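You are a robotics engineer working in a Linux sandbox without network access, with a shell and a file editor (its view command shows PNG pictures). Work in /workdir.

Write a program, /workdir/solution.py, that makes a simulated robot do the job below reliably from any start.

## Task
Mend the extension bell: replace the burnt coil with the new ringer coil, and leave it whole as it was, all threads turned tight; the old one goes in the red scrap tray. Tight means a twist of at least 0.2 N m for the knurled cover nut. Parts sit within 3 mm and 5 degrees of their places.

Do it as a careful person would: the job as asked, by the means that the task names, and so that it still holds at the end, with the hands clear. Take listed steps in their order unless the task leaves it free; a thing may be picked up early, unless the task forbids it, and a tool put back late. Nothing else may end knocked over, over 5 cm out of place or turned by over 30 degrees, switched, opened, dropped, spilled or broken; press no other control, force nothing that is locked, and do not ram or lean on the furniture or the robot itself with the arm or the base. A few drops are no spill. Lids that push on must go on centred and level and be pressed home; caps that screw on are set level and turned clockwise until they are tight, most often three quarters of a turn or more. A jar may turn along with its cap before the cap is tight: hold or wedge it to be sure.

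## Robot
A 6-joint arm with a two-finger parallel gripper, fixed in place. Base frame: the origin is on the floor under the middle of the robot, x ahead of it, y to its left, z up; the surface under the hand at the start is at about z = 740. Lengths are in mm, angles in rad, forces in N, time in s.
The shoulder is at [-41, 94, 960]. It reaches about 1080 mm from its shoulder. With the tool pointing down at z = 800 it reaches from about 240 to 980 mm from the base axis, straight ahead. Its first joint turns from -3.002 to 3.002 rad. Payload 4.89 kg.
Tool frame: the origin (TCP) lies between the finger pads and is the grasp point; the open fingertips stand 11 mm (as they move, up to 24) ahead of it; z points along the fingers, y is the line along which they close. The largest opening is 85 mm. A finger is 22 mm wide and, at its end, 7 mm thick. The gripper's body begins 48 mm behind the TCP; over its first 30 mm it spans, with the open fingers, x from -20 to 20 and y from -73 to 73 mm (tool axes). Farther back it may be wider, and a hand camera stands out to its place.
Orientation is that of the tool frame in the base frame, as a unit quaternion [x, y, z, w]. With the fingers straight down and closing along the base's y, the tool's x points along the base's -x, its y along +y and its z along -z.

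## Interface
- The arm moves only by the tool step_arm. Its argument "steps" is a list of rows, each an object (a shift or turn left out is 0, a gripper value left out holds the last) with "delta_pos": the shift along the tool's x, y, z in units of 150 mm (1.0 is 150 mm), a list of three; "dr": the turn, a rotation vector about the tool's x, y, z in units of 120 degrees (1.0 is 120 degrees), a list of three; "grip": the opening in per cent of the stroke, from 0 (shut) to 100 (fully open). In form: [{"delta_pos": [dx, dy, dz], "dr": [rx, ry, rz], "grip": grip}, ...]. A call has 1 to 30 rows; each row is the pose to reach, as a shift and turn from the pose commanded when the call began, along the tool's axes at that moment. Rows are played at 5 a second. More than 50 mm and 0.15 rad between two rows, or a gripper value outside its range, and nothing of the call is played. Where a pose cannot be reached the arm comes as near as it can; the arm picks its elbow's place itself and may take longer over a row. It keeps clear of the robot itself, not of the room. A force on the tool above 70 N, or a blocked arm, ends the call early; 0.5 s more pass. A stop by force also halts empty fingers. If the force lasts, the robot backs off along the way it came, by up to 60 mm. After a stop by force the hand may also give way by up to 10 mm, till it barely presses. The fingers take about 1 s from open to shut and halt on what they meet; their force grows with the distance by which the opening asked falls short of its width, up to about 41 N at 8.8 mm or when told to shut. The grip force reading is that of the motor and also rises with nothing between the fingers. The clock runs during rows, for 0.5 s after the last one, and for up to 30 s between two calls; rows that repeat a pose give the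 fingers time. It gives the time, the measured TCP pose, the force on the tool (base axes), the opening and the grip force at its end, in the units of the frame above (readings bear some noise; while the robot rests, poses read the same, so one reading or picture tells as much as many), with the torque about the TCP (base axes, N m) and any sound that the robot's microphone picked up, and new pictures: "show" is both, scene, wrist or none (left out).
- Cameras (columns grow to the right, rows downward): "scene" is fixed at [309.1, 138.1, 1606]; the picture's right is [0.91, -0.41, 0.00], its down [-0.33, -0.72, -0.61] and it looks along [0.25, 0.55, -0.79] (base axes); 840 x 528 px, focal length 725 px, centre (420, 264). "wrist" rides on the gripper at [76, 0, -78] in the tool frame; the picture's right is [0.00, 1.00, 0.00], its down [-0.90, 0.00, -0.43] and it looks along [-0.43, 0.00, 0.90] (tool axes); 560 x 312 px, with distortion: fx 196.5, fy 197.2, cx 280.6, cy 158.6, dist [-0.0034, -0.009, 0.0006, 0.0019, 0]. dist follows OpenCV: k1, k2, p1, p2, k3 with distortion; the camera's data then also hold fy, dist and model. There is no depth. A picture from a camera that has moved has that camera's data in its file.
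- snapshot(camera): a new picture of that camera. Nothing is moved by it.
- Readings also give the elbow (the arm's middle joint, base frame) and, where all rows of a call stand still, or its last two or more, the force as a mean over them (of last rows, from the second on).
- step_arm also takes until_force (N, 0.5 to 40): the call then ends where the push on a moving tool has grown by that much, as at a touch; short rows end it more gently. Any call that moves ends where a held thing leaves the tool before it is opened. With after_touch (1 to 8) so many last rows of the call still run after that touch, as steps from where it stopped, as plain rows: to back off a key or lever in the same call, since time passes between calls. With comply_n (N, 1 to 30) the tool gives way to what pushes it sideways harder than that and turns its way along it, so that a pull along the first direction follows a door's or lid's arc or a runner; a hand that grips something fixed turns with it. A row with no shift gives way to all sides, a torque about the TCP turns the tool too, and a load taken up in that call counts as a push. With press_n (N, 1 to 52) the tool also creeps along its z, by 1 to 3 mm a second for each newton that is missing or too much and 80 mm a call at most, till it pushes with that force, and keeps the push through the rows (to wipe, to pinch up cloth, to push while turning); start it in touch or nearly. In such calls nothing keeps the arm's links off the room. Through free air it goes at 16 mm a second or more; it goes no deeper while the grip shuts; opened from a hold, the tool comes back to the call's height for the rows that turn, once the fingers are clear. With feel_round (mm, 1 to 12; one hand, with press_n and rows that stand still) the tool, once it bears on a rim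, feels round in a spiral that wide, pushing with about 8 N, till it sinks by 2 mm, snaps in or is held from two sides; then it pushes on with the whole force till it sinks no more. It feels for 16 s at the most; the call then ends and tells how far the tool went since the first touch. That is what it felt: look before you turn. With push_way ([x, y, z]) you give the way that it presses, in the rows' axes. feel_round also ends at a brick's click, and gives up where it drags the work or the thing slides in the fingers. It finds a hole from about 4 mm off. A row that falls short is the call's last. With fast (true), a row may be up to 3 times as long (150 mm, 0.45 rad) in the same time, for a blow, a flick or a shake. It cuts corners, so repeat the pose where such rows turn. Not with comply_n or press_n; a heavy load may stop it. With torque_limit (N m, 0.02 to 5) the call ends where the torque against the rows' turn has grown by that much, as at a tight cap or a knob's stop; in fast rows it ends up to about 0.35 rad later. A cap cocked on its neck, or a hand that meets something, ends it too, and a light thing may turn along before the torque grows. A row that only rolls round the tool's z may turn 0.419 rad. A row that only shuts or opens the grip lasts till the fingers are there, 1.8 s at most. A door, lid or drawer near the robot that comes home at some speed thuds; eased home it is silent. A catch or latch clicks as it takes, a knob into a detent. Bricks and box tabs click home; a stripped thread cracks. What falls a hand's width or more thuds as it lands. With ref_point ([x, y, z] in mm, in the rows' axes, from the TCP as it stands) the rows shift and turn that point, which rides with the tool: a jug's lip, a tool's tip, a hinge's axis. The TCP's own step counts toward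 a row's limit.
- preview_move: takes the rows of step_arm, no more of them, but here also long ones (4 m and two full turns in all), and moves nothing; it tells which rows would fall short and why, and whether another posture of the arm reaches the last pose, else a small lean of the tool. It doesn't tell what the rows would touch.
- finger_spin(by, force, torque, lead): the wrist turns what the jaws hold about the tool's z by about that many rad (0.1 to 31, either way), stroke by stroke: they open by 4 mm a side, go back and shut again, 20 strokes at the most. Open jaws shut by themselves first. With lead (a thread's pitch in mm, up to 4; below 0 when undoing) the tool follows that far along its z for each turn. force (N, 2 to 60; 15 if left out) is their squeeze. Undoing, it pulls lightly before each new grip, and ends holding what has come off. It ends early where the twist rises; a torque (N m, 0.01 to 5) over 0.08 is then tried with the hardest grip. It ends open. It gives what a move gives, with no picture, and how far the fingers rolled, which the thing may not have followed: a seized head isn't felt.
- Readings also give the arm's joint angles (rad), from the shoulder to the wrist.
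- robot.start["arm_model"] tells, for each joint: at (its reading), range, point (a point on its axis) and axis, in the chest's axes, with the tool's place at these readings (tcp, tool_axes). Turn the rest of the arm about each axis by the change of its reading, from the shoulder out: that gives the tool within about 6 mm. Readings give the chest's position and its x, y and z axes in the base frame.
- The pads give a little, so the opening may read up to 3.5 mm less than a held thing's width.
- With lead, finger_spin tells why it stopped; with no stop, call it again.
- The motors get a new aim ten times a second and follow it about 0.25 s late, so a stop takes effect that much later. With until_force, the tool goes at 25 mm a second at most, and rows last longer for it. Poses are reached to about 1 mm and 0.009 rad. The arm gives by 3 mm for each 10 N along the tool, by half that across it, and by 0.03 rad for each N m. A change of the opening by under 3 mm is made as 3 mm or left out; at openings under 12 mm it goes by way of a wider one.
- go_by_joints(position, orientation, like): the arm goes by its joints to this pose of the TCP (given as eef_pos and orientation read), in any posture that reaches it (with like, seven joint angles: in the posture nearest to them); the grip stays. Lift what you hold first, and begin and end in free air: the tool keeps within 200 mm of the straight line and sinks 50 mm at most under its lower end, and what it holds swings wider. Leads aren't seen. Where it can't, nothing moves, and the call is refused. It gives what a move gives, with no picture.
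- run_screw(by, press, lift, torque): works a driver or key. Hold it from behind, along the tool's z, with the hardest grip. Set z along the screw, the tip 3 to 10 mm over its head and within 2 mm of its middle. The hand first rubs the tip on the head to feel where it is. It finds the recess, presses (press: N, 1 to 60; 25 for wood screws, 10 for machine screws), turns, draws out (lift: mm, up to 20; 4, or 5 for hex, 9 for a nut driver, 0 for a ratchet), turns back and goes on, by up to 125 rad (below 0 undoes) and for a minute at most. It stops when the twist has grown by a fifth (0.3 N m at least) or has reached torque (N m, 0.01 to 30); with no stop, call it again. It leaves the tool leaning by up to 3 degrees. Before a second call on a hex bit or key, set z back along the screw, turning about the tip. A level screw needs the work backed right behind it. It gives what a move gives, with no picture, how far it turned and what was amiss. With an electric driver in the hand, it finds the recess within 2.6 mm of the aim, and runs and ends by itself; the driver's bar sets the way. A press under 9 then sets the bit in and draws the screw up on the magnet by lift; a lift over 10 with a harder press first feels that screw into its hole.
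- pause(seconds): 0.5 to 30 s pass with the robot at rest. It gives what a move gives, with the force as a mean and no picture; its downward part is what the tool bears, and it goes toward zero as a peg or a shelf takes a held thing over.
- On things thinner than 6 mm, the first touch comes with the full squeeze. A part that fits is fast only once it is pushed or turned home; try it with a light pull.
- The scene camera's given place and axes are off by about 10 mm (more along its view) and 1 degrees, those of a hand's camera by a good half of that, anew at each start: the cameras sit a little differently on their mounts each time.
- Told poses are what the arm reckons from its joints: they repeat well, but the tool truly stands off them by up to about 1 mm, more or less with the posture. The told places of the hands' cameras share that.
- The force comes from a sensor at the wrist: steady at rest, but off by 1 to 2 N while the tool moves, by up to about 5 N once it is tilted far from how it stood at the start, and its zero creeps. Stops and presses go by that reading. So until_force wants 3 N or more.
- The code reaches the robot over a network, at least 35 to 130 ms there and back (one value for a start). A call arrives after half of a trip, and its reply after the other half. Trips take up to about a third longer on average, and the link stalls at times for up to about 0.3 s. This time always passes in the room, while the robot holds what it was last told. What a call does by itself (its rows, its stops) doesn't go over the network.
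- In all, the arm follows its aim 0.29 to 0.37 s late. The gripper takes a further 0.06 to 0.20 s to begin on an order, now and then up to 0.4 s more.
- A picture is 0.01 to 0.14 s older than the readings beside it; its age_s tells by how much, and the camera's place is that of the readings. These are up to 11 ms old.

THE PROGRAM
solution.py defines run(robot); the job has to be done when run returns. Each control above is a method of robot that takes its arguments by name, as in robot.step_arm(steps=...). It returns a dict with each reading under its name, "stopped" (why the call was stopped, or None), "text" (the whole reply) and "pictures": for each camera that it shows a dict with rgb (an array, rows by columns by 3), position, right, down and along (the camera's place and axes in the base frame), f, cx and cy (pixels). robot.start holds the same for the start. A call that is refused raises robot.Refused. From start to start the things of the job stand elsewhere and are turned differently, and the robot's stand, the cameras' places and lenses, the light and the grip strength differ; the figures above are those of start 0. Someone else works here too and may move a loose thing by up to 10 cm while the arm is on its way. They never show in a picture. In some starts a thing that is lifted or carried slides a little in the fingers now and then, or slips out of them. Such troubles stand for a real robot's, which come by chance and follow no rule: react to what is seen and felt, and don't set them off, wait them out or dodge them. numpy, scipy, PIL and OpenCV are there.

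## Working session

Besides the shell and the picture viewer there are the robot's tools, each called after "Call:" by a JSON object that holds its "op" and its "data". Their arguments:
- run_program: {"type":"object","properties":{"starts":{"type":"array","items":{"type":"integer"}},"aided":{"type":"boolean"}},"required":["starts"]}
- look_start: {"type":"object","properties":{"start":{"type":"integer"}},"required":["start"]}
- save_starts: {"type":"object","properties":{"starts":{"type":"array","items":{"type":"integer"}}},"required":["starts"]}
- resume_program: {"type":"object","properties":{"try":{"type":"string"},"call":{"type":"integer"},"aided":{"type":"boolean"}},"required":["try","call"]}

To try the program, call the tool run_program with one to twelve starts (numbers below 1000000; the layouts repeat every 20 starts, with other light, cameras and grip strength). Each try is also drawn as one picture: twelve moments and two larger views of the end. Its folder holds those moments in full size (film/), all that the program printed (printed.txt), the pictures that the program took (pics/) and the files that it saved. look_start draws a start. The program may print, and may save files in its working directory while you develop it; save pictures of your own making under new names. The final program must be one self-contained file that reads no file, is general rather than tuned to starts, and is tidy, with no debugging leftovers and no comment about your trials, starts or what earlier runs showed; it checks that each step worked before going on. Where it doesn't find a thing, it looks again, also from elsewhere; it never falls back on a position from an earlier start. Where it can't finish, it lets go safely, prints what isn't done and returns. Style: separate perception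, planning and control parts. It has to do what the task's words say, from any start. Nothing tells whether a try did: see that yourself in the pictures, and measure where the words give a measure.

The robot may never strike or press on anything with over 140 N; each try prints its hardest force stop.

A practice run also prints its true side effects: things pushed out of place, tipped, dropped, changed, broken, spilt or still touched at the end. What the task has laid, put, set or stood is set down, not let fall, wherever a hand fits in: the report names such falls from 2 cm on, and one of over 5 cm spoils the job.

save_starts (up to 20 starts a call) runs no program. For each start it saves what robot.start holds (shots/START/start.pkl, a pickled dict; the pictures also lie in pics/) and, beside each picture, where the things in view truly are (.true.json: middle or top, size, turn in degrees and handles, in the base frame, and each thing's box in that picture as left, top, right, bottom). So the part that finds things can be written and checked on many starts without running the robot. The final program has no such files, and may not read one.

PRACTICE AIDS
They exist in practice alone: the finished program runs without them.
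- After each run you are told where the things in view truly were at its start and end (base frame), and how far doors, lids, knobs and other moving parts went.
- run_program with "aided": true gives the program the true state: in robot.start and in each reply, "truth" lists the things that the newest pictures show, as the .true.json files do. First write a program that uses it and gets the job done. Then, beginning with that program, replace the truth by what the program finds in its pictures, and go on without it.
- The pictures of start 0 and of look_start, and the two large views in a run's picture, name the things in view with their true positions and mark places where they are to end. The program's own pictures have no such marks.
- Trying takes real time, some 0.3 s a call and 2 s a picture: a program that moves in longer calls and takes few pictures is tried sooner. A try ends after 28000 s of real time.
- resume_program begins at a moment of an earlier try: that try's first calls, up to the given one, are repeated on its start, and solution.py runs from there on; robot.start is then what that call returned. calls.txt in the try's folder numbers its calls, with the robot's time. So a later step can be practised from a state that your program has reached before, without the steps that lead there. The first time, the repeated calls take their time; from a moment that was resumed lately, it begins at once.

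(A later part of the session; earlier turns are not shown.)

View /tmp/a.png

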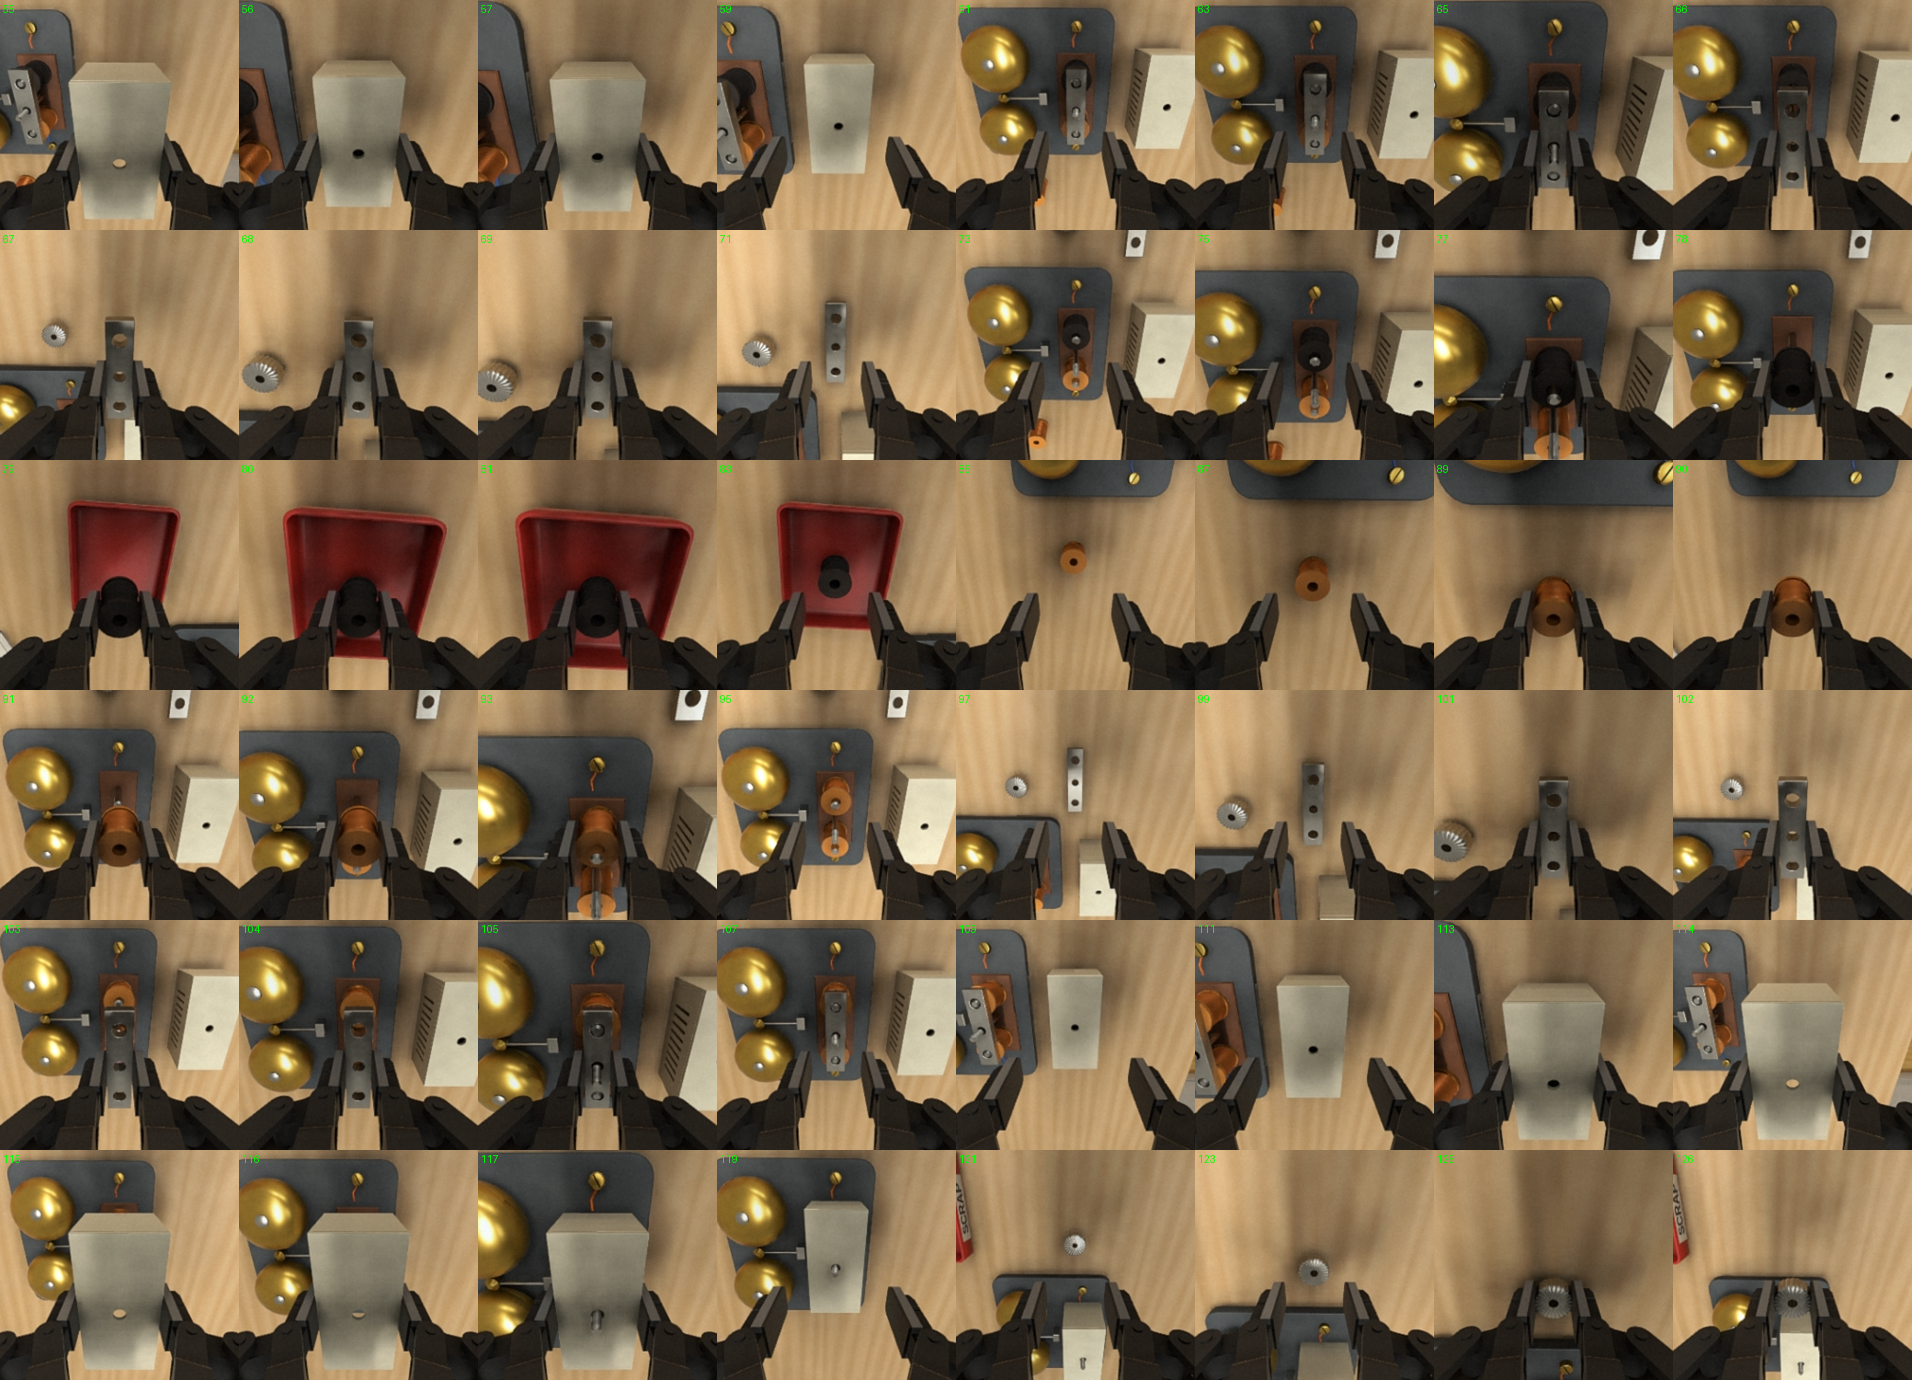

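Call:
{"op": "run_program", "data": {"starts": [0,3,4,5,7,8,11,12,15,17,18,19], "aided": true}}

```text
start 0: the program ran to its end; ended at 164 s after 83 calls; force stops 1, the hardest at 79 N; side effects: none; picture: runs/008_start0/film.png
truly, at the start (base frame, mm): bell base middle [584.0, 681.0, 777.0], turned -130.0 degrees; ringer coil middle [405.0, 729.0, 756.0], turned 148.0 degrees; coil cover middle [552.0, 707.0, 777.0], turned -130.0 degrees; knurled cover nut middle [552.0, 707.0, 810.0], turned -130.0 degrees; red scrap tray top [635.0, 435.0, 744.0], turned -93.0 degrees
truly, at the end (base frame, mm): bell base middle [584.0, 681.0, 777.0], turned -130.0 degrees; ringer coil middle [405.0, 729.0, 756.0], turned 148.0 degrees; coil cover middle [552.0, 707.0, 777.0], turned -130.0 degrees; knurled cover nut middle [662.0, 722.0, 766.0], turned 147.0 degrees; red scrap tray top [635.0, 435.0, 744.0], turned -93.0 degrees; scrap tray middle [635.0, 435.0, 752.0], turned -93.0 degrees; bell leaflet middle [863.0, 638.0, 873.0], turned -91.0 degrees
p=[502.1, 654.7, 851.8] cmd=[552. 707. 870.] yaw=92.3 F=[0.6, 0.3, -1.1] T=[-0.07, 0.07, 0.0] w=85.3 g=0.2 j6=2.339 stop=None
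roll: t=144.7 p=[502.1, 654.7, 851.3] cmd=[552. 707. 870.] yaw=-129.9 F=[0.4, -0.3, -0.4] T=[0.02, 0.06, 0.01] w=85.3 g=0.2 j6=-0.068 stop=None
EVENT lies {'name': 'coil cover', 'centre': [552.0, 707.0, 777.0], 'size': [102.0, 50.0, 49.0], 'yaw': -130.0, 'tilt': 0, 'foot_top_z': [753.0, 802.0]}
move: t=145.7 p=[502.2, 654.7, 851.2] cmd=[552. 707. 870.] yaw=-129.9 F=[0.4, -0.1, -0.8] T=[0.0, 0.05, 0.0] w=85.3 g=0.0 j6=-0.066 stop=None
move: t=147.1 p=[502.2, 654.7, 851.2] cmd=[552. 707. 870.] yaw=-129.9 F=[0.2, 0.2, -0.9] T=[-0.04, 0.02, 0.0] w=72.4 g=0.0 j6=-0.066 stop=None
move: t=148.2 p=[502.2, 654.7, 851.2] cmd=[552. 707. 870.] yaw=-129.9 F=[0.7, 0.0, -0.9] T=[-0.02, 0.09, 0.01] w=72.4 g=0.0 j6=-0.066 stop=None
move: t=149.4 p=[502.5, 654.8, 822.6] cmd=[552.  707.  841.5] yaw=-129.9 F=[0.3, -0.2, -0.8] T=[0.01, 0.03, 0.02] w=72.4 g=0.0 j6=-0.066 stop=None
move: t=152.0 p=[502.9, 655.2, 783.0] cmd=[552.  707.  801.5] yaw=-129.9 F=[0.4, -0.3, 0.4] T=[0.02, 0.04, 0.01] w=72.4 g=0.1 j6=-0.066 stop=None
grip coil cover: t=154.1 p=[502.9, 655.2, 783.0] cmd=[552.  707.  801.5] yaw=-129.9 F=[0.7, -0.5, 0.5] T=[0.05, 0.09, 0.02] w=0.0 g=32.8 j6=-0.066 stop=None
    bell base [584.0, 681.0, 777.0] -130.0 0
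    coil cover [552.0, 707.0, 777.0] -130.0 0
EVENT lost coil cover at [502.9 655.2 783. ] 154.1
move: t=155.5 p=[452.4, 602.5, 860.6] cmd=[502.9 655.2 880. ] yaw=-130.0 F=[-0.2, 0.3, -0.4] T=[-0.07, -0.02, 0.0] w=84.0 g=0.0 j6=-0.066 stop=None
    coil cover [552.0, 707.0, 777.0] -130.0 0
roll: t=157.1 p=[452.6, 602.6, 860.8] cmd=[502.9 655.2 880. ] yaw=161.0 F=[0.4, -0.6, -1.0] T=[0.07, 0.07, 0.0] w=85.3 g=0.0 j6=1.136 stop=None
move: t=158.6 p=[502.2, 654.3, 851.0] cmd=[552. 707. 870.] yaw=161.1 F=[-0.1, 0.3, -0.3] T=[-0.07, -0.03, 0.0] w=85.3 g=0.1 j6=1.134 stop=None
roll: t=160.0 p=[502.3, 654.2, 851.2] cmd=[552. 707. 870.] yaw=92.6 F=[0.3, -0.2, -0.5] T=[0.01, 0.02, 0.0] w=85.3 g=0.0 j6=2.33 stop=None
move: t=161.2 p=[502.3, 654.2, 851.3] cmd=[552. 707. 870.] yaw=92.2 F=[-0.1, -0.9, -0.6] T=[0.1, -0.03, 0.0] w=85.3 g=0.0 j6=2.339 stop=None
roll: t=163.4 p=[502.3, 654.2, 851.4] cmd=[552. 707. 870.] yaw=-129.8 F=[0.2, -0.7, -0.9] T=[0.07, 0.02, 0.01] w=85.3 g=0.1 j6=-0.072 stop=None
EVENT lies {'name': 'coil cover', 'centre': [552.0, 707.0, 777.0], 'size': [102.0, 50.0, 49.0], 'yaw': -130.0, 'tilt': 0, 'foot_top_z': [753.0, 802.0]}

start 3: the program ran to its end; ended at 220 s after 118 calls; force stops 0; side effects: none; picture: runs/008_start3/film.png
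truly, at the start (base frame, mm): bell base middle [730.0, 572.0, 777.0], turned -78.0 degrees; ringer coil middle [673.0, 712.0, 756.0], turned 126.0 degrees; coil cover middle [690.0, 564.0, 777.0], turned -78.0 degrees; knurled cover nut middle [690.0, 564.0, 810.0], turned -78.0 degrees; red scrap tray top [735.0, 285.0, 744.0], turned -93.0 degrees; case cover middle [685.0, 20.0, 778.0], turned -88.0 degrees; scrap tray middle [735.0, 285.0, 752.0], turned -93.0 degrees
truly, at the end (base frame, mm): bell base middle [730.0, 572.0, 777.0], turned -78.0 degrees; ringer coil middle [684.0, 590.0, 772.0], turned -78.0 degrees; ringer coil middle [760.0, 755.0, 756.0], turned 124.0 degrees; yoke bar middle [659.0, 413.0, 744.0], turned -78.0 degrees; coil cover middle [603.0, 545.0, 764.0], turned -78.0 degrees; knurled cover nut middle [727.0, 433.0, 748.0], turned -45.0 degrees; burnt coil middle [736.0, 285.0, 760.0], turned -78.0 degrees; red scrap tray top [735.0, 285.0, 744.0], turned -93.0 degrees; bell leaflet middle [965.0, 572.0, 873.0], turned -95.0 degrees; scrap tray middle [735.0, 285.0, 752.0], turned -93.0 degrees
] cmd=[760. 755. 870.] yaw=144.6 F=[0.3, -0.8, 0.2] T=[0.11, 0.06, 0.0] w=85.2 g=0.0 j6=1.264 stop=None
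roll: t=200.9 p=[701.2, 650.7, 877.2] cmd=[760. 755. 870.] yaw=-77.8 F=[-0.4, 0.0, 0.0] T=[0.0, -0.05, 0.0] w=85.2 g=0.0 j6=-1.136 stop=None
EVENT lies {'name': 'ringer coil', 'centre': [760.0, 755.0, 756.0], 'size': [28.0, 28.0, 32.0], 'yaw': 124.0, 'tilt': 0, 'foot_top_z': [740.0, 772.0]}
move: t=201.8 p=[701.2, 650.5, 877.2] cmd=[760. 755. 870.] yaw=-78.0 F=[-0.1, 0.0, 0.2] T=[-0.02, 0.0, 0.0] w=85.2 g=0.0 j6=-1.133 stop=None
move: t=203.6 p=[701.2, 650.5, 877.2] cmd=[760. 755. 870.] yaw=-78.0 F=[-0.1, -0.1, 0.1] T=[-0.01, 0.0, 0.0] w=51.2 g=0.0 j6=-1.133 stop=None
move: t=204.6 p=[701.2, 650.5, 877.2] cmd=[760. 755. 870.] yaw=-78.0 F=[-0.2, 0.1, 0.1] T=[-0.03, -0.02, 0.01] w=51.2 g=0.0 j6=-1.133 stop=None
move: t=205.9 p=[701.4, 650.8, 823.0] cmd=[760. 755. 816.] yaw=-78.0 F=[0.2, -0.4, 0.3] T=[0.06, 0.05, 0.02] w=51.2 g=0.1 j6=-1.133 stop=None
move: t=208.5 p=[701.2, 650.6, 782.9] cmd=[760. 755. 776.] yaw=-78.0 F=[0.7, -0.5, 0.1] T=[0.08, 0.12, 0.01] w=51.2 g=0.1 j6=-1.133 stop=None
grip ringer coil: t=210.2 p=[701.2, 650.6, 783.0] cmd=[760. 755. 776.] yaw=-78.0 F=[0.6, -0.5, 0.1] T=[0.07, 0.1, 0.0] w=0.0 g=32.8 j6=-1.133 stop=None
    bell base [730.0, 572.0, 777.0] -78.0 0
    ringer coil [684.0, 590.0, 772.0] -78.0 0
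    ringer coil [760.0, 755.0, 756.0] 124.0 0
EVENT lost ringer coil at [701.2 650.6 783. ] 210.2
move: t=211.8 p=[642.4, 545.5, 885.9] cmd=[701.2 650.6 880. ] yaw=-78.0 F=[1.1, -0.2, 0.6] T=[0.01, 0.19, 0.0] w=85.2 g=0.1 j6=-1.196 stop=None
    ringer coil [684.0, 590.0, 772.0] -78.0 0
roll: t=213.4 p=[642.3, 545.7, 885.9] cmd=[701.2 650.6 880. ] yaw=-146.8 F=[0.3, -0.4, -0.1] T=[0.05, 0.08, 0.01] w=85.2 g=0.0 j6=0.005 stop=None
move: t=215.2 p=[701.3, 650.7, 876.8] cmd=[760. 755. 870.] yaw=-146.6 F=[-0.1, -0.5, 0.0] T=[0.06, 0.0, 0.02] w=85.2 g=0.0 j6=0.063 stop=None
roll: t=216.8 p=[701.2, 650.2, 876.9] cmd=[760. 755. 870.] yaw=144.4 F=[0.4, -0.3, 0.0] T=[0.04, 0.07, 0.02] w=85.2 g=0.0 j6=1.267 stop=None
move: t=217.9 p=[701.3, 650.2, 876.9] cmd=[760. 755. 870.] yaw=144.6 F=[0.4, -0.3, 0.1] T=[0.04, 0.07, 0.01] w=85.2 g=0.0 j6=1.264 stop=None
roll: t=220.1 p=[701.3, 650.5, 877.8] cmd=[760. 755. 870.] yaw=-78.0 F=[0.7, -0.6, 0.5] T=[0.08, 0.11, 0.01] w=85.2 g=0.1 j6=-1.134 stop=None
EVENT lies {'name': 'ringer coil', 'centre': [760.0, 755.0, 756.0], 'size': [28.0, 28.0, 32.0], 'yaw': 124.0, 'tilt': 0, 'foot_top_z': [740.0, 772.0]}

start 4: the program ran to its end; ended at 183 s after 100 calls; force stops 0; side effects: none; picture: runs/008_start4/film.png
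truly, at the start (base frame, mm): bell base middle [714.0, 485.0, 777.0], turned -75.0 degrees; ringer coil middle [653.0, 706.0, 756.0], turned 83.0 degrees; coil cover middle [675.0, 474.0, 777.0], turned -75.0 degrees; knurled cover nut middle [675.0, 474.0, 810.0], turned -75.0 degrees; red scrap tray top [735.0, 285.0, 744.0], turned -93.0 degrees; case cover middle [685.0, 20.0, 778.0], turned -88.0 degrees; scrap tray middle [735.0, 285.0, 752.0], turned -93.0 degrees
truly, at the end (base frame, mm): bell base middle [710.0, 484.0, 777.0], turned -75.0 degrees; ringer coil middle [665.0, 499.0, 772.0], turned -75.0 degrees; ringer coil middle [653.0, 706.0, 756.0], turned 83.0 degrees; yoke bar middle [580.0, 594.0, 744.0], turned -75.0 degrees; coil cover middle [587.0, 451.0, 764.0], turned -75.0 degrees; knurled cover nut middle [648.0, 608.0, 748.0], turned -36.0 degrees; burnt coil middle [745.0, 274.0, 758.0], turned -97.0 degrees; red scrap tray top [734.0, 285.0, 744.0], turned -93.0 degrees; scrap tray middle [734.0, 285.0, 752.0], turned -93.0 degrees; case cover middle [685.0, 20.0, 778.0], turned -88.0 degrees; bell leaflet middle [947.0, 486.0, 873.0], turned -91.0 degrees
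.2] cmd=[679. 447. 870.] yaw=-75.0 F=[0.3, -0.2, -0.2] T=[0.03, 0.05, 0.01] w=44.4 g=0.0 j6=-1.386 stop=None
move: t=163.9 p=[678.6, 446.8, 832.5] cmd=[679. 447. 832.] yaw=-75.0 F=[0.0, -0.4, 0.3] T=[0.08, 0.01, 0.0] w=44.4 g=0.1 j6=-1.382 stop=None
move: t=166.4 p=[678.7, 446.6, 792.6] cmd=[679. 447. 792.] yaw=-75.0 F=[0.0, -0.4, 0.3] T=[0.07, 0.01, 0.0] w=44.4 g=0.0 j6=-1.382 stop=None
grip burnt coil: t=167.9 p=[678.7, 446.6, 792.7] cmd=[679. 447. 792.] yaw=-75.0 F=[-0.1, -0.4, 0.2] T=[0.07, -0.02, 0.01] w=28.4 g=45.7 j6=-1.382 stop=None
    bell base [710.0, 484.0, 777.0] -75.0 0
    burnt coil [679.0, 447.0, 772.0] -74.0 0
lift: t=170.7 p=[678.4, 446.7, 845.3] cmd=[679. 447. 845.] yaw=-75.0 F=[-0.2, -0.3, -0.7] T=[0.05, -0.02, -0.01] w=28.4 g=45.5 j6=-1.382 stop=None
    bell base [710.0, 484.0, 777.0] -75.0 0
    burnt coil [679.0, 447.0, 825.0] -74.0 0
move: t=172.3 p=[735.0, 285.5, 845.8] cmd=[735.  285.5 845.8] yaw=-74.9 F=[0.0, 0.0, -0.1] T=[-0.01, 0.0, -0.01] w=0.0 g=10.9 j6=-1.62 stop=stopped in row 5: the held thing left the tool; the commanded pose is now the measured one
EVENT lost burnt coil at [735.  285.5 845.8] 172.3
move: t=173.8 p=[735.0, 285.2, 880.2] cmd=[735.  285.5 880. ] yaw=-74.9 F=[0.0, -0.4, 0.1] T=[0.06, 0.01, -0.01] w=84.7 g=0.1 j6=-1.62 stop=None
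    burnt coil [745.0, 274.0, 758.0] -97.0 90
roll: t=175.3 p=[734.7, 285.3, 879.7] cmd=[735.  285.5 880. ] yaw=-144.0 F=[0.0, -0.1, -0.1] T=[0.02, 0.01, 0.0] w=84.7 g=0.2 j6=-0.412 stop=None
move: t=176.4 p=[745.4, 273.9, 870.1] cmd=[745. 274. 870.] yaw=-143.7 F=[0.2, 0.0, 0.2] T=[0.01, 0.02, 0.0] w=84.7 g=0.1 j6=-0.435 stop=None
roll: t=177.6 p=[745.3, 273.9, 870.2] cmd=[745. 274. 870.] yaw=147.5 F=[-0.3, -0.1, -0.1] T=[0.03, -0.04, 0.0] w=84.7 g=0.0 j6=0.764 stop=None
move: t=178.7 p=[745.3, 273.9, 870.2] cmd=[745. 274. 870.] yaw=147.7 F=[-0.3, -0.1, -0.1] T=[0.02, -0.03, 0.01] w=84.7 g=0.0 j6=0.761 stop=None
roll: t=180.7 p=[745.5, 274.1, 870.4] cmd=[745. 274. 870.] yaw=-75.0 F=[-0.3, -0.2, -0.1] T=[0.03, -0.05, 0.0] w=84.7 g=0.1 j6=-1.635 stop=None
EVENT lies {'name': 'burnt coil', 'centre': [745.0, 274.0, 758.0], 'size': [28.0, 28.0, 32.0], 'yaw': -97.0, 'tilt': 90, 'foot_top_z': [739.0, 778.0]}
move: t=181.6 p=[745.5, 274.1, 870.5] cmd=[745. 274. 870.] yaw=-75.2 F=[-0.3, -0.1, 0.1] T=[0.02, -0.03, 0.0] w=84.7 g=0.1 j6=-1.632 stop=None
move: t=183.3 p=[745.5, 274.1, 870.5] cmd=[745. 274. 870.] yaw=-75.3 F=[-0.4, 0.0, 0.0] T=[-0.01, -0.05, 0.0] w=44.9 g=0.2 j6=-1.632 stop=None

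start 5: the program ran to its end; ended at 362 s after 176 calls; force stops 0; side effects: none; picture: runs/008_start5/film.png
truly, at the start (base frame, mm): bell base middle [657.0, 481.0, 777.0], turned -122.0 degrees; ringer coil middle [656.0, 662.0, 756.0], turned 29.0 degrees; coil cover middle [623.0, 503.0, 777.0], turned -122.0 degrees; knurled cover nut middle [623.0, 503.0, 810.0], turned -122.0 degrees; red scrap tray top [685.0, 235.0, 744.0], turned -93.0 degrees
truly, at the end (base frame, mm): bell base middle [657.0, 481.0, 777.0], turned -122.0 degrees; coil cover middle [622.0, 503.0, 777.0], turned -122.0 degrees; knurled cover nut middle [622.0, 503.0, 810.0], turned -156.0 degrees; burnt coil middle [685.0, 234.0, 760.0], turned -122.0 degrees; red scrap tray top [685.0, 235.0, 744.0], turned -93.0 degrees; bell leaflet middle [905.0, 507.0, 873.0], turned -88.0 degrees; scrap tray middle [685.0, 235.0, 752.0], turned -93.0 degrees
, 503.0, 811.0] -157.0 0
move: t=336.9 p=[622.0, 503.1, 827.6] cmd=[622.1 502.7 827.4] yaw=48.2 F=[0.1, -1.2, 0.9] T=[0.18, 0.01, 0.01] w=41.2 g=0.0 j6=2.852 stop=None
roll: t=340.6 p=[621.8, 503.2, 827.4] cmd=[622.1 502.7 827.4] yaw=14.7 F=[0.5, -0.4, 0.9] T=[0.06, 0.07, 0.01] w=41.2 g=0.0 j6=-2.847 stop=None
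move: t=342.1 p=[621.9, 503.1, 827.6] cmd=[622.1 502.7 827.4] yaw=14.6 F=[0.2, -0.5, 1.4] T=[-0.01, 0.02, 0.01] w=25.6 g=47.9 j6=-2.847 stop=None
roll: t=348.6 p=[622.1, 502.9, 826.5] cmd=[622.1 502.7 826.5] yaw=48.5 F=[0.2, 0.7, 1.4] T=[-0.08, 0.03, 0.04] w=25.6 g=48.0 j6=2.847 stop=None
    bell base [657.0, 481.0, 777.0] -122.0 0
    knurled cover nut [622.0, 503.0, 810.0] -122.0 0
move: t=349.9 p=[622.2, 502.9, 826.5] cmd=[622.1 502.7 826.5] yaw=48.0 F=[0.1, -0.2, 1.1] T=[0.04, 0.02, 0.01] w=41.2 g=0.1 j6=2.855 stop=None
roll: t=353.6 p=[622.0, 502.9, 826.2] cmd=[622.1 502.7 826.5] yaw=14.8 F=[0.4, -0.2, 0.8] T=[0.05, 0.05, 0.0] w=41.2 g=0.1 j6=-2.848 stop=None
move: t=355.1 p=[622.0, 502.9, 826.4] cmd=[622.1 502.7 826.5] yaw=14.7 F=[0.7, -0.7, 1.7] T=[0.04, 0.11, -0.01] w=25.2 g=47.4 j6=-2.848 stop=None
roll: t=356.5 p=[621.9, 503.0, 826.3] cmd=[621.9 503.  826.3] yaw=-6.2 F=[-0.5, -0.1, 0.4] T=[-0.03, -0.03, -0.14] w=25.2 g=48.3 j6=-2.482 stop=stopped in row 3: the torque grew by the amount asked; the commanded pose is now the measured one
    bell base [657.0, 481.0, 777.0] -122.0 0
    knurled cover nut [622.0, 503.0, 810.0] -143.0 0
roll: t=357.6 p=[621.9, 503.1, 826.3] cmd=[621.9 503.  826.3] yaw=-11.3 F=[0.8, -0.9, 0.7] T=[0.16, 0.14, 0.18] w=25.2 g=47.4 j6=-2.395 stop=None
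    bell base [657.0, 481.0, 777.0] -122.0 0
    knurled cover nut [622.0, 503.0, 810.0] -147.0 0
roll: t=358.7 p=[621.9, 503.1, 826.3] cmd=[621.9 503.  826.3] yaw=-16.9 F=[-0.4, -0.9, 1.8] T=[0.15, 0.01, 0.27] w=24.8 g=48.0 j6=-2.295 stop=None
    bell base [657.0, 481.0, 777.0] -122.0 0
    knurled cover nut [622.0, 503.0, 810.0] -152.0 0
roll: t=359.8 p=[621.9, 503.2, 826.3] cmd=[621.9 503.  826.3] yaw=-22.3 F=[-0.2, -1.2, 0.6] T=[0.24, -0.06, 0.34] w=25.2 g=47.4 j6=-2.199 stop=None
    bell base [657.0, 481.0, 777.0] -122.0 0
    knurled cover nut [622.0, 503.0, 810.0] -156.0 0
move: t=361.1 p=[621.9, 503.1, 826.3] cmd=[621.9 503.  826.3] yaw=-23.0 F=[0.3, -0.8, 0.6] T=[0.12, 0.04, 0.01] w=40.8 g=0.2 j6=-2.189 stop=None
move: t=362.2 p=[621.8, 503.1, 900.3] cmd=[621.9 503.  900. ] yaw=-23.0 F=[-0.1, -0.8, 0.8] T=[0.14, -0.02, -0.01] w=40.8 g=0.1 j6=-2.189 stop=None

start 7: the program ran to its end; ended at 365 s after 176 calls; force stops 0; side effects: none; picture: runs/008_start7/film.png
truly, at the start (base frame, mm): bell base middle [456.0, 727.0, 777.0], turned -86.0 degrees; ringer coil middle [575.0, 641.0, 756.0], turned -93.0 degrees; coil cover middle [415.0, 724.0, 777.0], turned -86.0 degrees; knurled cover nut middle [415.0, 724.0, 810.0], turned -86.0 degrees; red scrap tray top [635.0, 435.0, 744.0], turned -93.0 degrees; scrap tray middle [635.0, 435.0, 752.0], turned -93.0 degrees; case cover middle [585.0, 170.0, 778.0], turned -88.0 degrees
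truly, at the end (base frame, mm): bell base middle [456.0, 727.0, 777.0], turned -86.0 degrees; coil cover middle [415.0, 724.0, 777.0], turned -86.0 degrees; knurled cover nut middle [415.0, 724.0, 810.0], turned -107.0 degrees; burnt coil middle [635.0, 436.0, 760.0], turned -86.0 degrees; bell leaflet middle [767.0, 745.0, 873.0], turned -80.0 degrees; scrap tray middle [635.0, 435.0, 752.0], turned -93.0 degrees
23.5, 827.3] cmd=[414.9 724.  827.2] yaw=37.3 F=[-1.1, 0.1, -0.5] T=[-0.01, -0.14, 0.01] w=41.3 g=0.1 j6=-2.845 stop=None
move: t=334.7 p=[414.7, 723.7, 827.4] cmd=[414.9 724.  827.2] yaw=37.3 F=[-1.6, 0.8, 0.0] T=[-0.01, -0.18, 0.02] w=25.7 g=36.6 j6=-2.845 stop=None
roll: t=341.2 p=[415.0, 723.6, 826.6] cmd=[414.9 724.  826.3] yaw=71.2 F=[-1.1, 0.2, -0.6] T=[-0.02, -0.08, 0.04] w=25.7 g=36.8 j6=2.848 stop=None
    bell base [456.0, 727.0, 777.0] -86.0 0
    knurled cover nut [415.0, 724.0, 811.0] -119.0 0
move: t=342.5 p=[414.9, 723.6, 826.6] cmd=[414.9 724.  826.3] yaw=71.2 F=[-0.4, 0.1, -0.9] T=[-0.01, -0.05, 0.02] w=41.3 g=0.0 j6=2.848 stop=None
roll: t=346.2 p=[414.9, 723.5, 826.7] cmd=[414.9 724.  826.3] yaw=37.7 F=[-0.5, -0.3, -0.1] T=[0.06, -0.05, 0.02] w=41.3 g=0.0 j6=-2.852 stop=None
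move: t=347.8 p=[414.8, 723.5, 826.5] cmd=[414.9 724.  826.3] yaw=37.7 F=[-0.5, -0.5, 0.0] T=[0.08, -0.07, 0.02] w=25.7 g=36.8 j6=-2.852 stop=None
roll: t=354.3 p=[414.8, 723.8, 825.4] cmd=[414.9 724.  825.4] yaw=71.0 F=[-0.4, -0.6, 0.0] T=[0.08, -0.03, 0.1] w=25.7 g=36.5 j6=2.848 stop=None
    bell base [456.0, 727.0, 777.0] -86.0 0
    knurled cover nut [415.0, 724.0, 810.0] -86.0 0
move: t=355.6 p=[414.8, 723.8, 825.4] cmd=[414.9 724.  825.4] yaw=71.0 F=[-0.5, -0.4, -0.2] T=[0.08, -0.06, 0.01] w=41.3 g=0.1 j6=2.85 stop=None
roll: t=359.3 p=[414.5, 723.9, 825.4] cmd=[414.9 724.  825.4] yaw=37.6 F=[0.4, -0.2, 0.4] T=[0.01, 0.06, 0.01] w=41.3 g=0.0 j6=-2.85 stop=None
move: t=360.8 p=[414.6, 723.8, 825.6] cmd=[414.9 724.  825.4] yaw=37.7 F=[0.4, -0.2, 0.5] T=[0.04, 0.06, 0.02] w=25.7 g=36.8 j6=-2.85 stop=None
roll: t=361.8 p=[414.6, 723.9, 825.6] cmd=[414.6 723.9 825.6] yaw=29.7 F=[-0.2, -0.5, 0.5] T=[0.07, -0.02, -0.25] w=25.2 g=36.9 j6=-2.709 stop=stopped in row 3: the torque grew by the amount asked; the commanded pose is now the measured one
    bell base [456.0, 727.0, 777.0] -86.0 0
    knurled cover nut [415.0, 724.0, 810.0] -104.0 0
roll: t=363.0 p=[414.5, 723.9, 825.6] cmd=[414.6 723.9 825.6] yaw=25.4 F=[-0.2, 0.3, 0.6] T=[-0.02, -0.07, 0.41] w=25.2 g=37.0 j6=-2.637 stop=None
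    bell base [456.0, 727.0, 777.0] -86.0 0
    knurled cover nut [415.0, 724.0, 810.0] -107.0 0
move: t=364.3 p=[414.5, 723.9, 825.6] cmd=[414.6 723.9 825.6] yaw=24.8 F=[-0.4, 0.1, 0.1] T=[-0.01, -0.04, 0.01] w=41.3 g=0.1 j6=-2.627 stop=None
move: t=365.4 p=[414.3, 723.8, 900.2] cmd=[414.6 723.9 900. ] yaw=24.8 F=[-0.4, -0.5, -0.5] T=[0.08, -0.04, 0.0] w=41.3 g=0.1 j6=-2.627 stop=None

start 8: the program ran to its end; ended at 355 s after 164 calls; force stops 0; side effects: none; picture: runs/008_start8/film.png
truly, at the start (base frame, mm): bell base middle [423.0, -702.0, 777.0], turned -178.0 degrees; ringer coil middle [248.0, -598.0, 756.0], turned -92.0 degrees; coil cover middle [422.0, -661.0, 777.0], turned -178.0 degrees; knurled cover nut middle [422.0, -661.0, 810.0], turned -178.0 degrees; red scrap tray top [185.0, -685.0, 744.0], turned 177.0 degrees
truly, at the end (base frame, mm): bell base middle [423.0, -702.0, 777.0], turned -178.0 degrees; coil cover middle [421.0, -661.0, 777.0], turned -178.0 degrees; knurled cover nut middle [422.0, -661.0, 810.0], turned -164.0 degrees; burnt coil middle [185.0, -685.0, 760.0], turned -178.0 degrees; red scrap tray top [185.0, -685.0, 744.0], turned 177.0 degrees; bell leaflet middle [377.0, -908.0, 873.0], turned 177.0 degrees; scrap tray middle [185.0, -685.0, 752.0], turned 177.0 degrees
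 j6=-2.854 stop=None
move: t=334.7 p=[422.7, -661.0, 827.5] cmd=[ 421.3 -660.1  826.9] yaw=-88.1 F=[3.4, -0.2, 0.6] T=[-0.03, -0.02, 0.0] w=25.6 g=39.6 j6=-2.854 stop=None
roll: t=341.0 p=[422.8, -660.6, 826.5] cmd=[ 422.8 -660.6  826.5] yaw=-26.5 F=[0.0, 0.5, 0.9] T=[0.06, -0.1, -0.14] w=25.6 g=39.9 j6=2.356 stop=stopped in row 28: the torque grew by the amount asked; the commanded pose is now the measured one
    bell base [423.0, -702.0, 777.0] -178.0 0
    knurled cover nut [422.0, -661.0, 810.0] -151.0 0
move: t=342.4 p=[422.8, -660.7, 826.4] cmd=[ 422.8 -660.6  826.5] yaw=-26.0 F=[-0.1, -0.2, 0.6] T=[0.01, -0.01, -0.01] w=40.3 g=0.1 j6=2.349 stop=None
roll: t=344.1 p=[422.9, -660.6, 826.3] cmd=[ 422.8 -660.6  826.5] yaw=88.9 F=[0.0, -0.1, 0.4] T=[0.01, 0.0, 0.01] w=40.3 g=0.0 j6=0.346 stop=None
move: t=345.6 p=[422.3, -660.5, 826.5] cmd=[ 422.8 -660.6  826.5] yaw=88.5 F=[-2.0, 0.3, 0.8] T=[-0.06, 0.2, 0.02] w=25.9 g=39.2 j6=0.347 stop=None
roll: t=346.8 p=[422.3, -660.5, 826.4] cmd=[ 422.8 -660.6  826.5] yaw=83.1 F=[-3.8, 2.1, 1.3] T=[-0.04, -0.08, 0.2] w=25.9 g=39.7 j6=0.443 stop=None
    bell base [423.0, -702.0, 777.0] -178.0 0
    knurled cover nut [422.0, -661.0, 810.0] -156.0 0
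roll: t=347.9 p=[422.2, -660.9, 826.4] cmd=[ 422.8 -660.6  826.5] yaw=77.5 F=[-3.7, 0.5, 0.7] T=[0.01, -0.05, 0.23] w=25.9 g=40.1 j6=0.541 stop=None
    bell base [423.0, -702.0, 777.0] -178.0 0
    knurled cover nut [422.0, -661.0, 810.0] -160.0 0
roll: t=349.0 p=[422.3, -661.3, 826.1] cmd=[ 422.8 -660.6  826.5] yaw=71.4 F=[-2.1, -2.2, 1.0] T=[0.05, 0.09, 0.1] w=25.6 g=39.8 j6=0.646 stop=None
    bell base [423.0, -702.0, 777.0] -178.0 0
    knurled cover nut [422.0, -661.0, 810.0] -160.0 0
roll: t=350.2 p=[422.4, -660.5, 826.1] cmd=[ 422.8 -660.6  826.5] yaw=66.1 F=[-3.8, -0.2, 1.1] T=[0.03, 0.04, 0.2] w=25.2 g=39.6 j6=0.742 stop=None
    bell base [423.0, -702.0, 777.0] -178.0 0
    knurled cover nut [422.0, -661.0, 810.0] -161.0 0
roll: t=351.3 p=[422.1, -661.0, 826.1] cmd=[ 422.8 -660.6  826.5] yaw=60.3 F=[-3.7, 0.1, 0.5] T=[-0.02, -0.06, 0.34] w=25.2 g=40.1 j6=0.843 stop=None
    bell base [423.0, -702.0, 777.0] -178.0 0
    knurled cover nut [422.0, -661.0, 810.0] -164.0 0
move: t=353.5 p=[422.1, -660.9, 826.1] cmd=[ 422.8 -660.6  826.5] yaw=60.3 F=[-0.1, -0.2, 0.4] T=[0.03, 0.0, 0.01] w=40.9 g=0.0 j6=0.843 stop=None
move: t=354.7 p=[422.6, -660.5, 900.2] cmd=[ 422.8 -660.6  900. ] yaw=59.7 F=[0.0, 0.0, 0.2] T=[-0.02, -0.01, -0.01] w=40.9 g=0.0 j6=0.852 stop=None

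start 11: the program ran to its end; ended at 261 s after 139 calls; force stops 0; side effects: none; picture: runs/008_start11/film.png
truly, at the start (base frame, mm): bell base middle [401.0, -428.0, 777.0], turned -83.0 degrees; ringer coil middle [738.0, -400.0, 756.0], turned 80.0 degrees; coil cover middle [361.0, -434.0, 777.0], turned -83.0 degrees; knurled cover nut middle [360.0, -434.0, 810.0], turned -83.0 degrees; red scrap tray top [332.0, -707.0, 744.0], turned -138.0 degrees; bell leaflet middle [583.0, -692.0, 873.0], turned -136.0 degrees; scrap tray middle [332.0, -707.0, 752.0], turned -138.0 degrees
truly, at the end (base frame, mm): bell base middle [388.0, -431.0, 777.0], turned -83.0 degrees; ringer coil middle [344.0, -409.0, 772.0], turned -83.0 degrees; ringer coil middle [350.0, -462.0, 772.0], turned 81.0 degrees; yoke bar middle [347.0, -435.0, 792.0], turned -83.0 degrees; coil cover middle [216.0, -433.0, 765.0], turned -74.0 degrees; knurled cover nut middle [354.0, -300.0, 748.0], turned -134.0 degrees; burnt coil middle [333.0, -707.0, 760.0], turned -83.0 degrees; red scrap tray top [332.0, -707.0, 744.0], turned -138.0 degrees; scrap tray middle [332.0, -707.0, 752.0], turned -138.0 degrees; bell leaflet middle [583.0, -692.0, 873.0], turned -136.0 degrees; case cover middle [110.0, -859.0, 778.0], turned -133.0 degrees
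19, 0.17, -0.02] w=72.4 g=0.0 j6=0.047 stop=None
move: t=241.3 p=[271.6, -444.6, 869.9] cmd=[ 272. -444.  870.] yaw=97.2 F=[0.6, 1.0, -0.6] T=[-0.13, 0.08, -0.01] w=72.4 g=0.1 j6=0.042 stop=None
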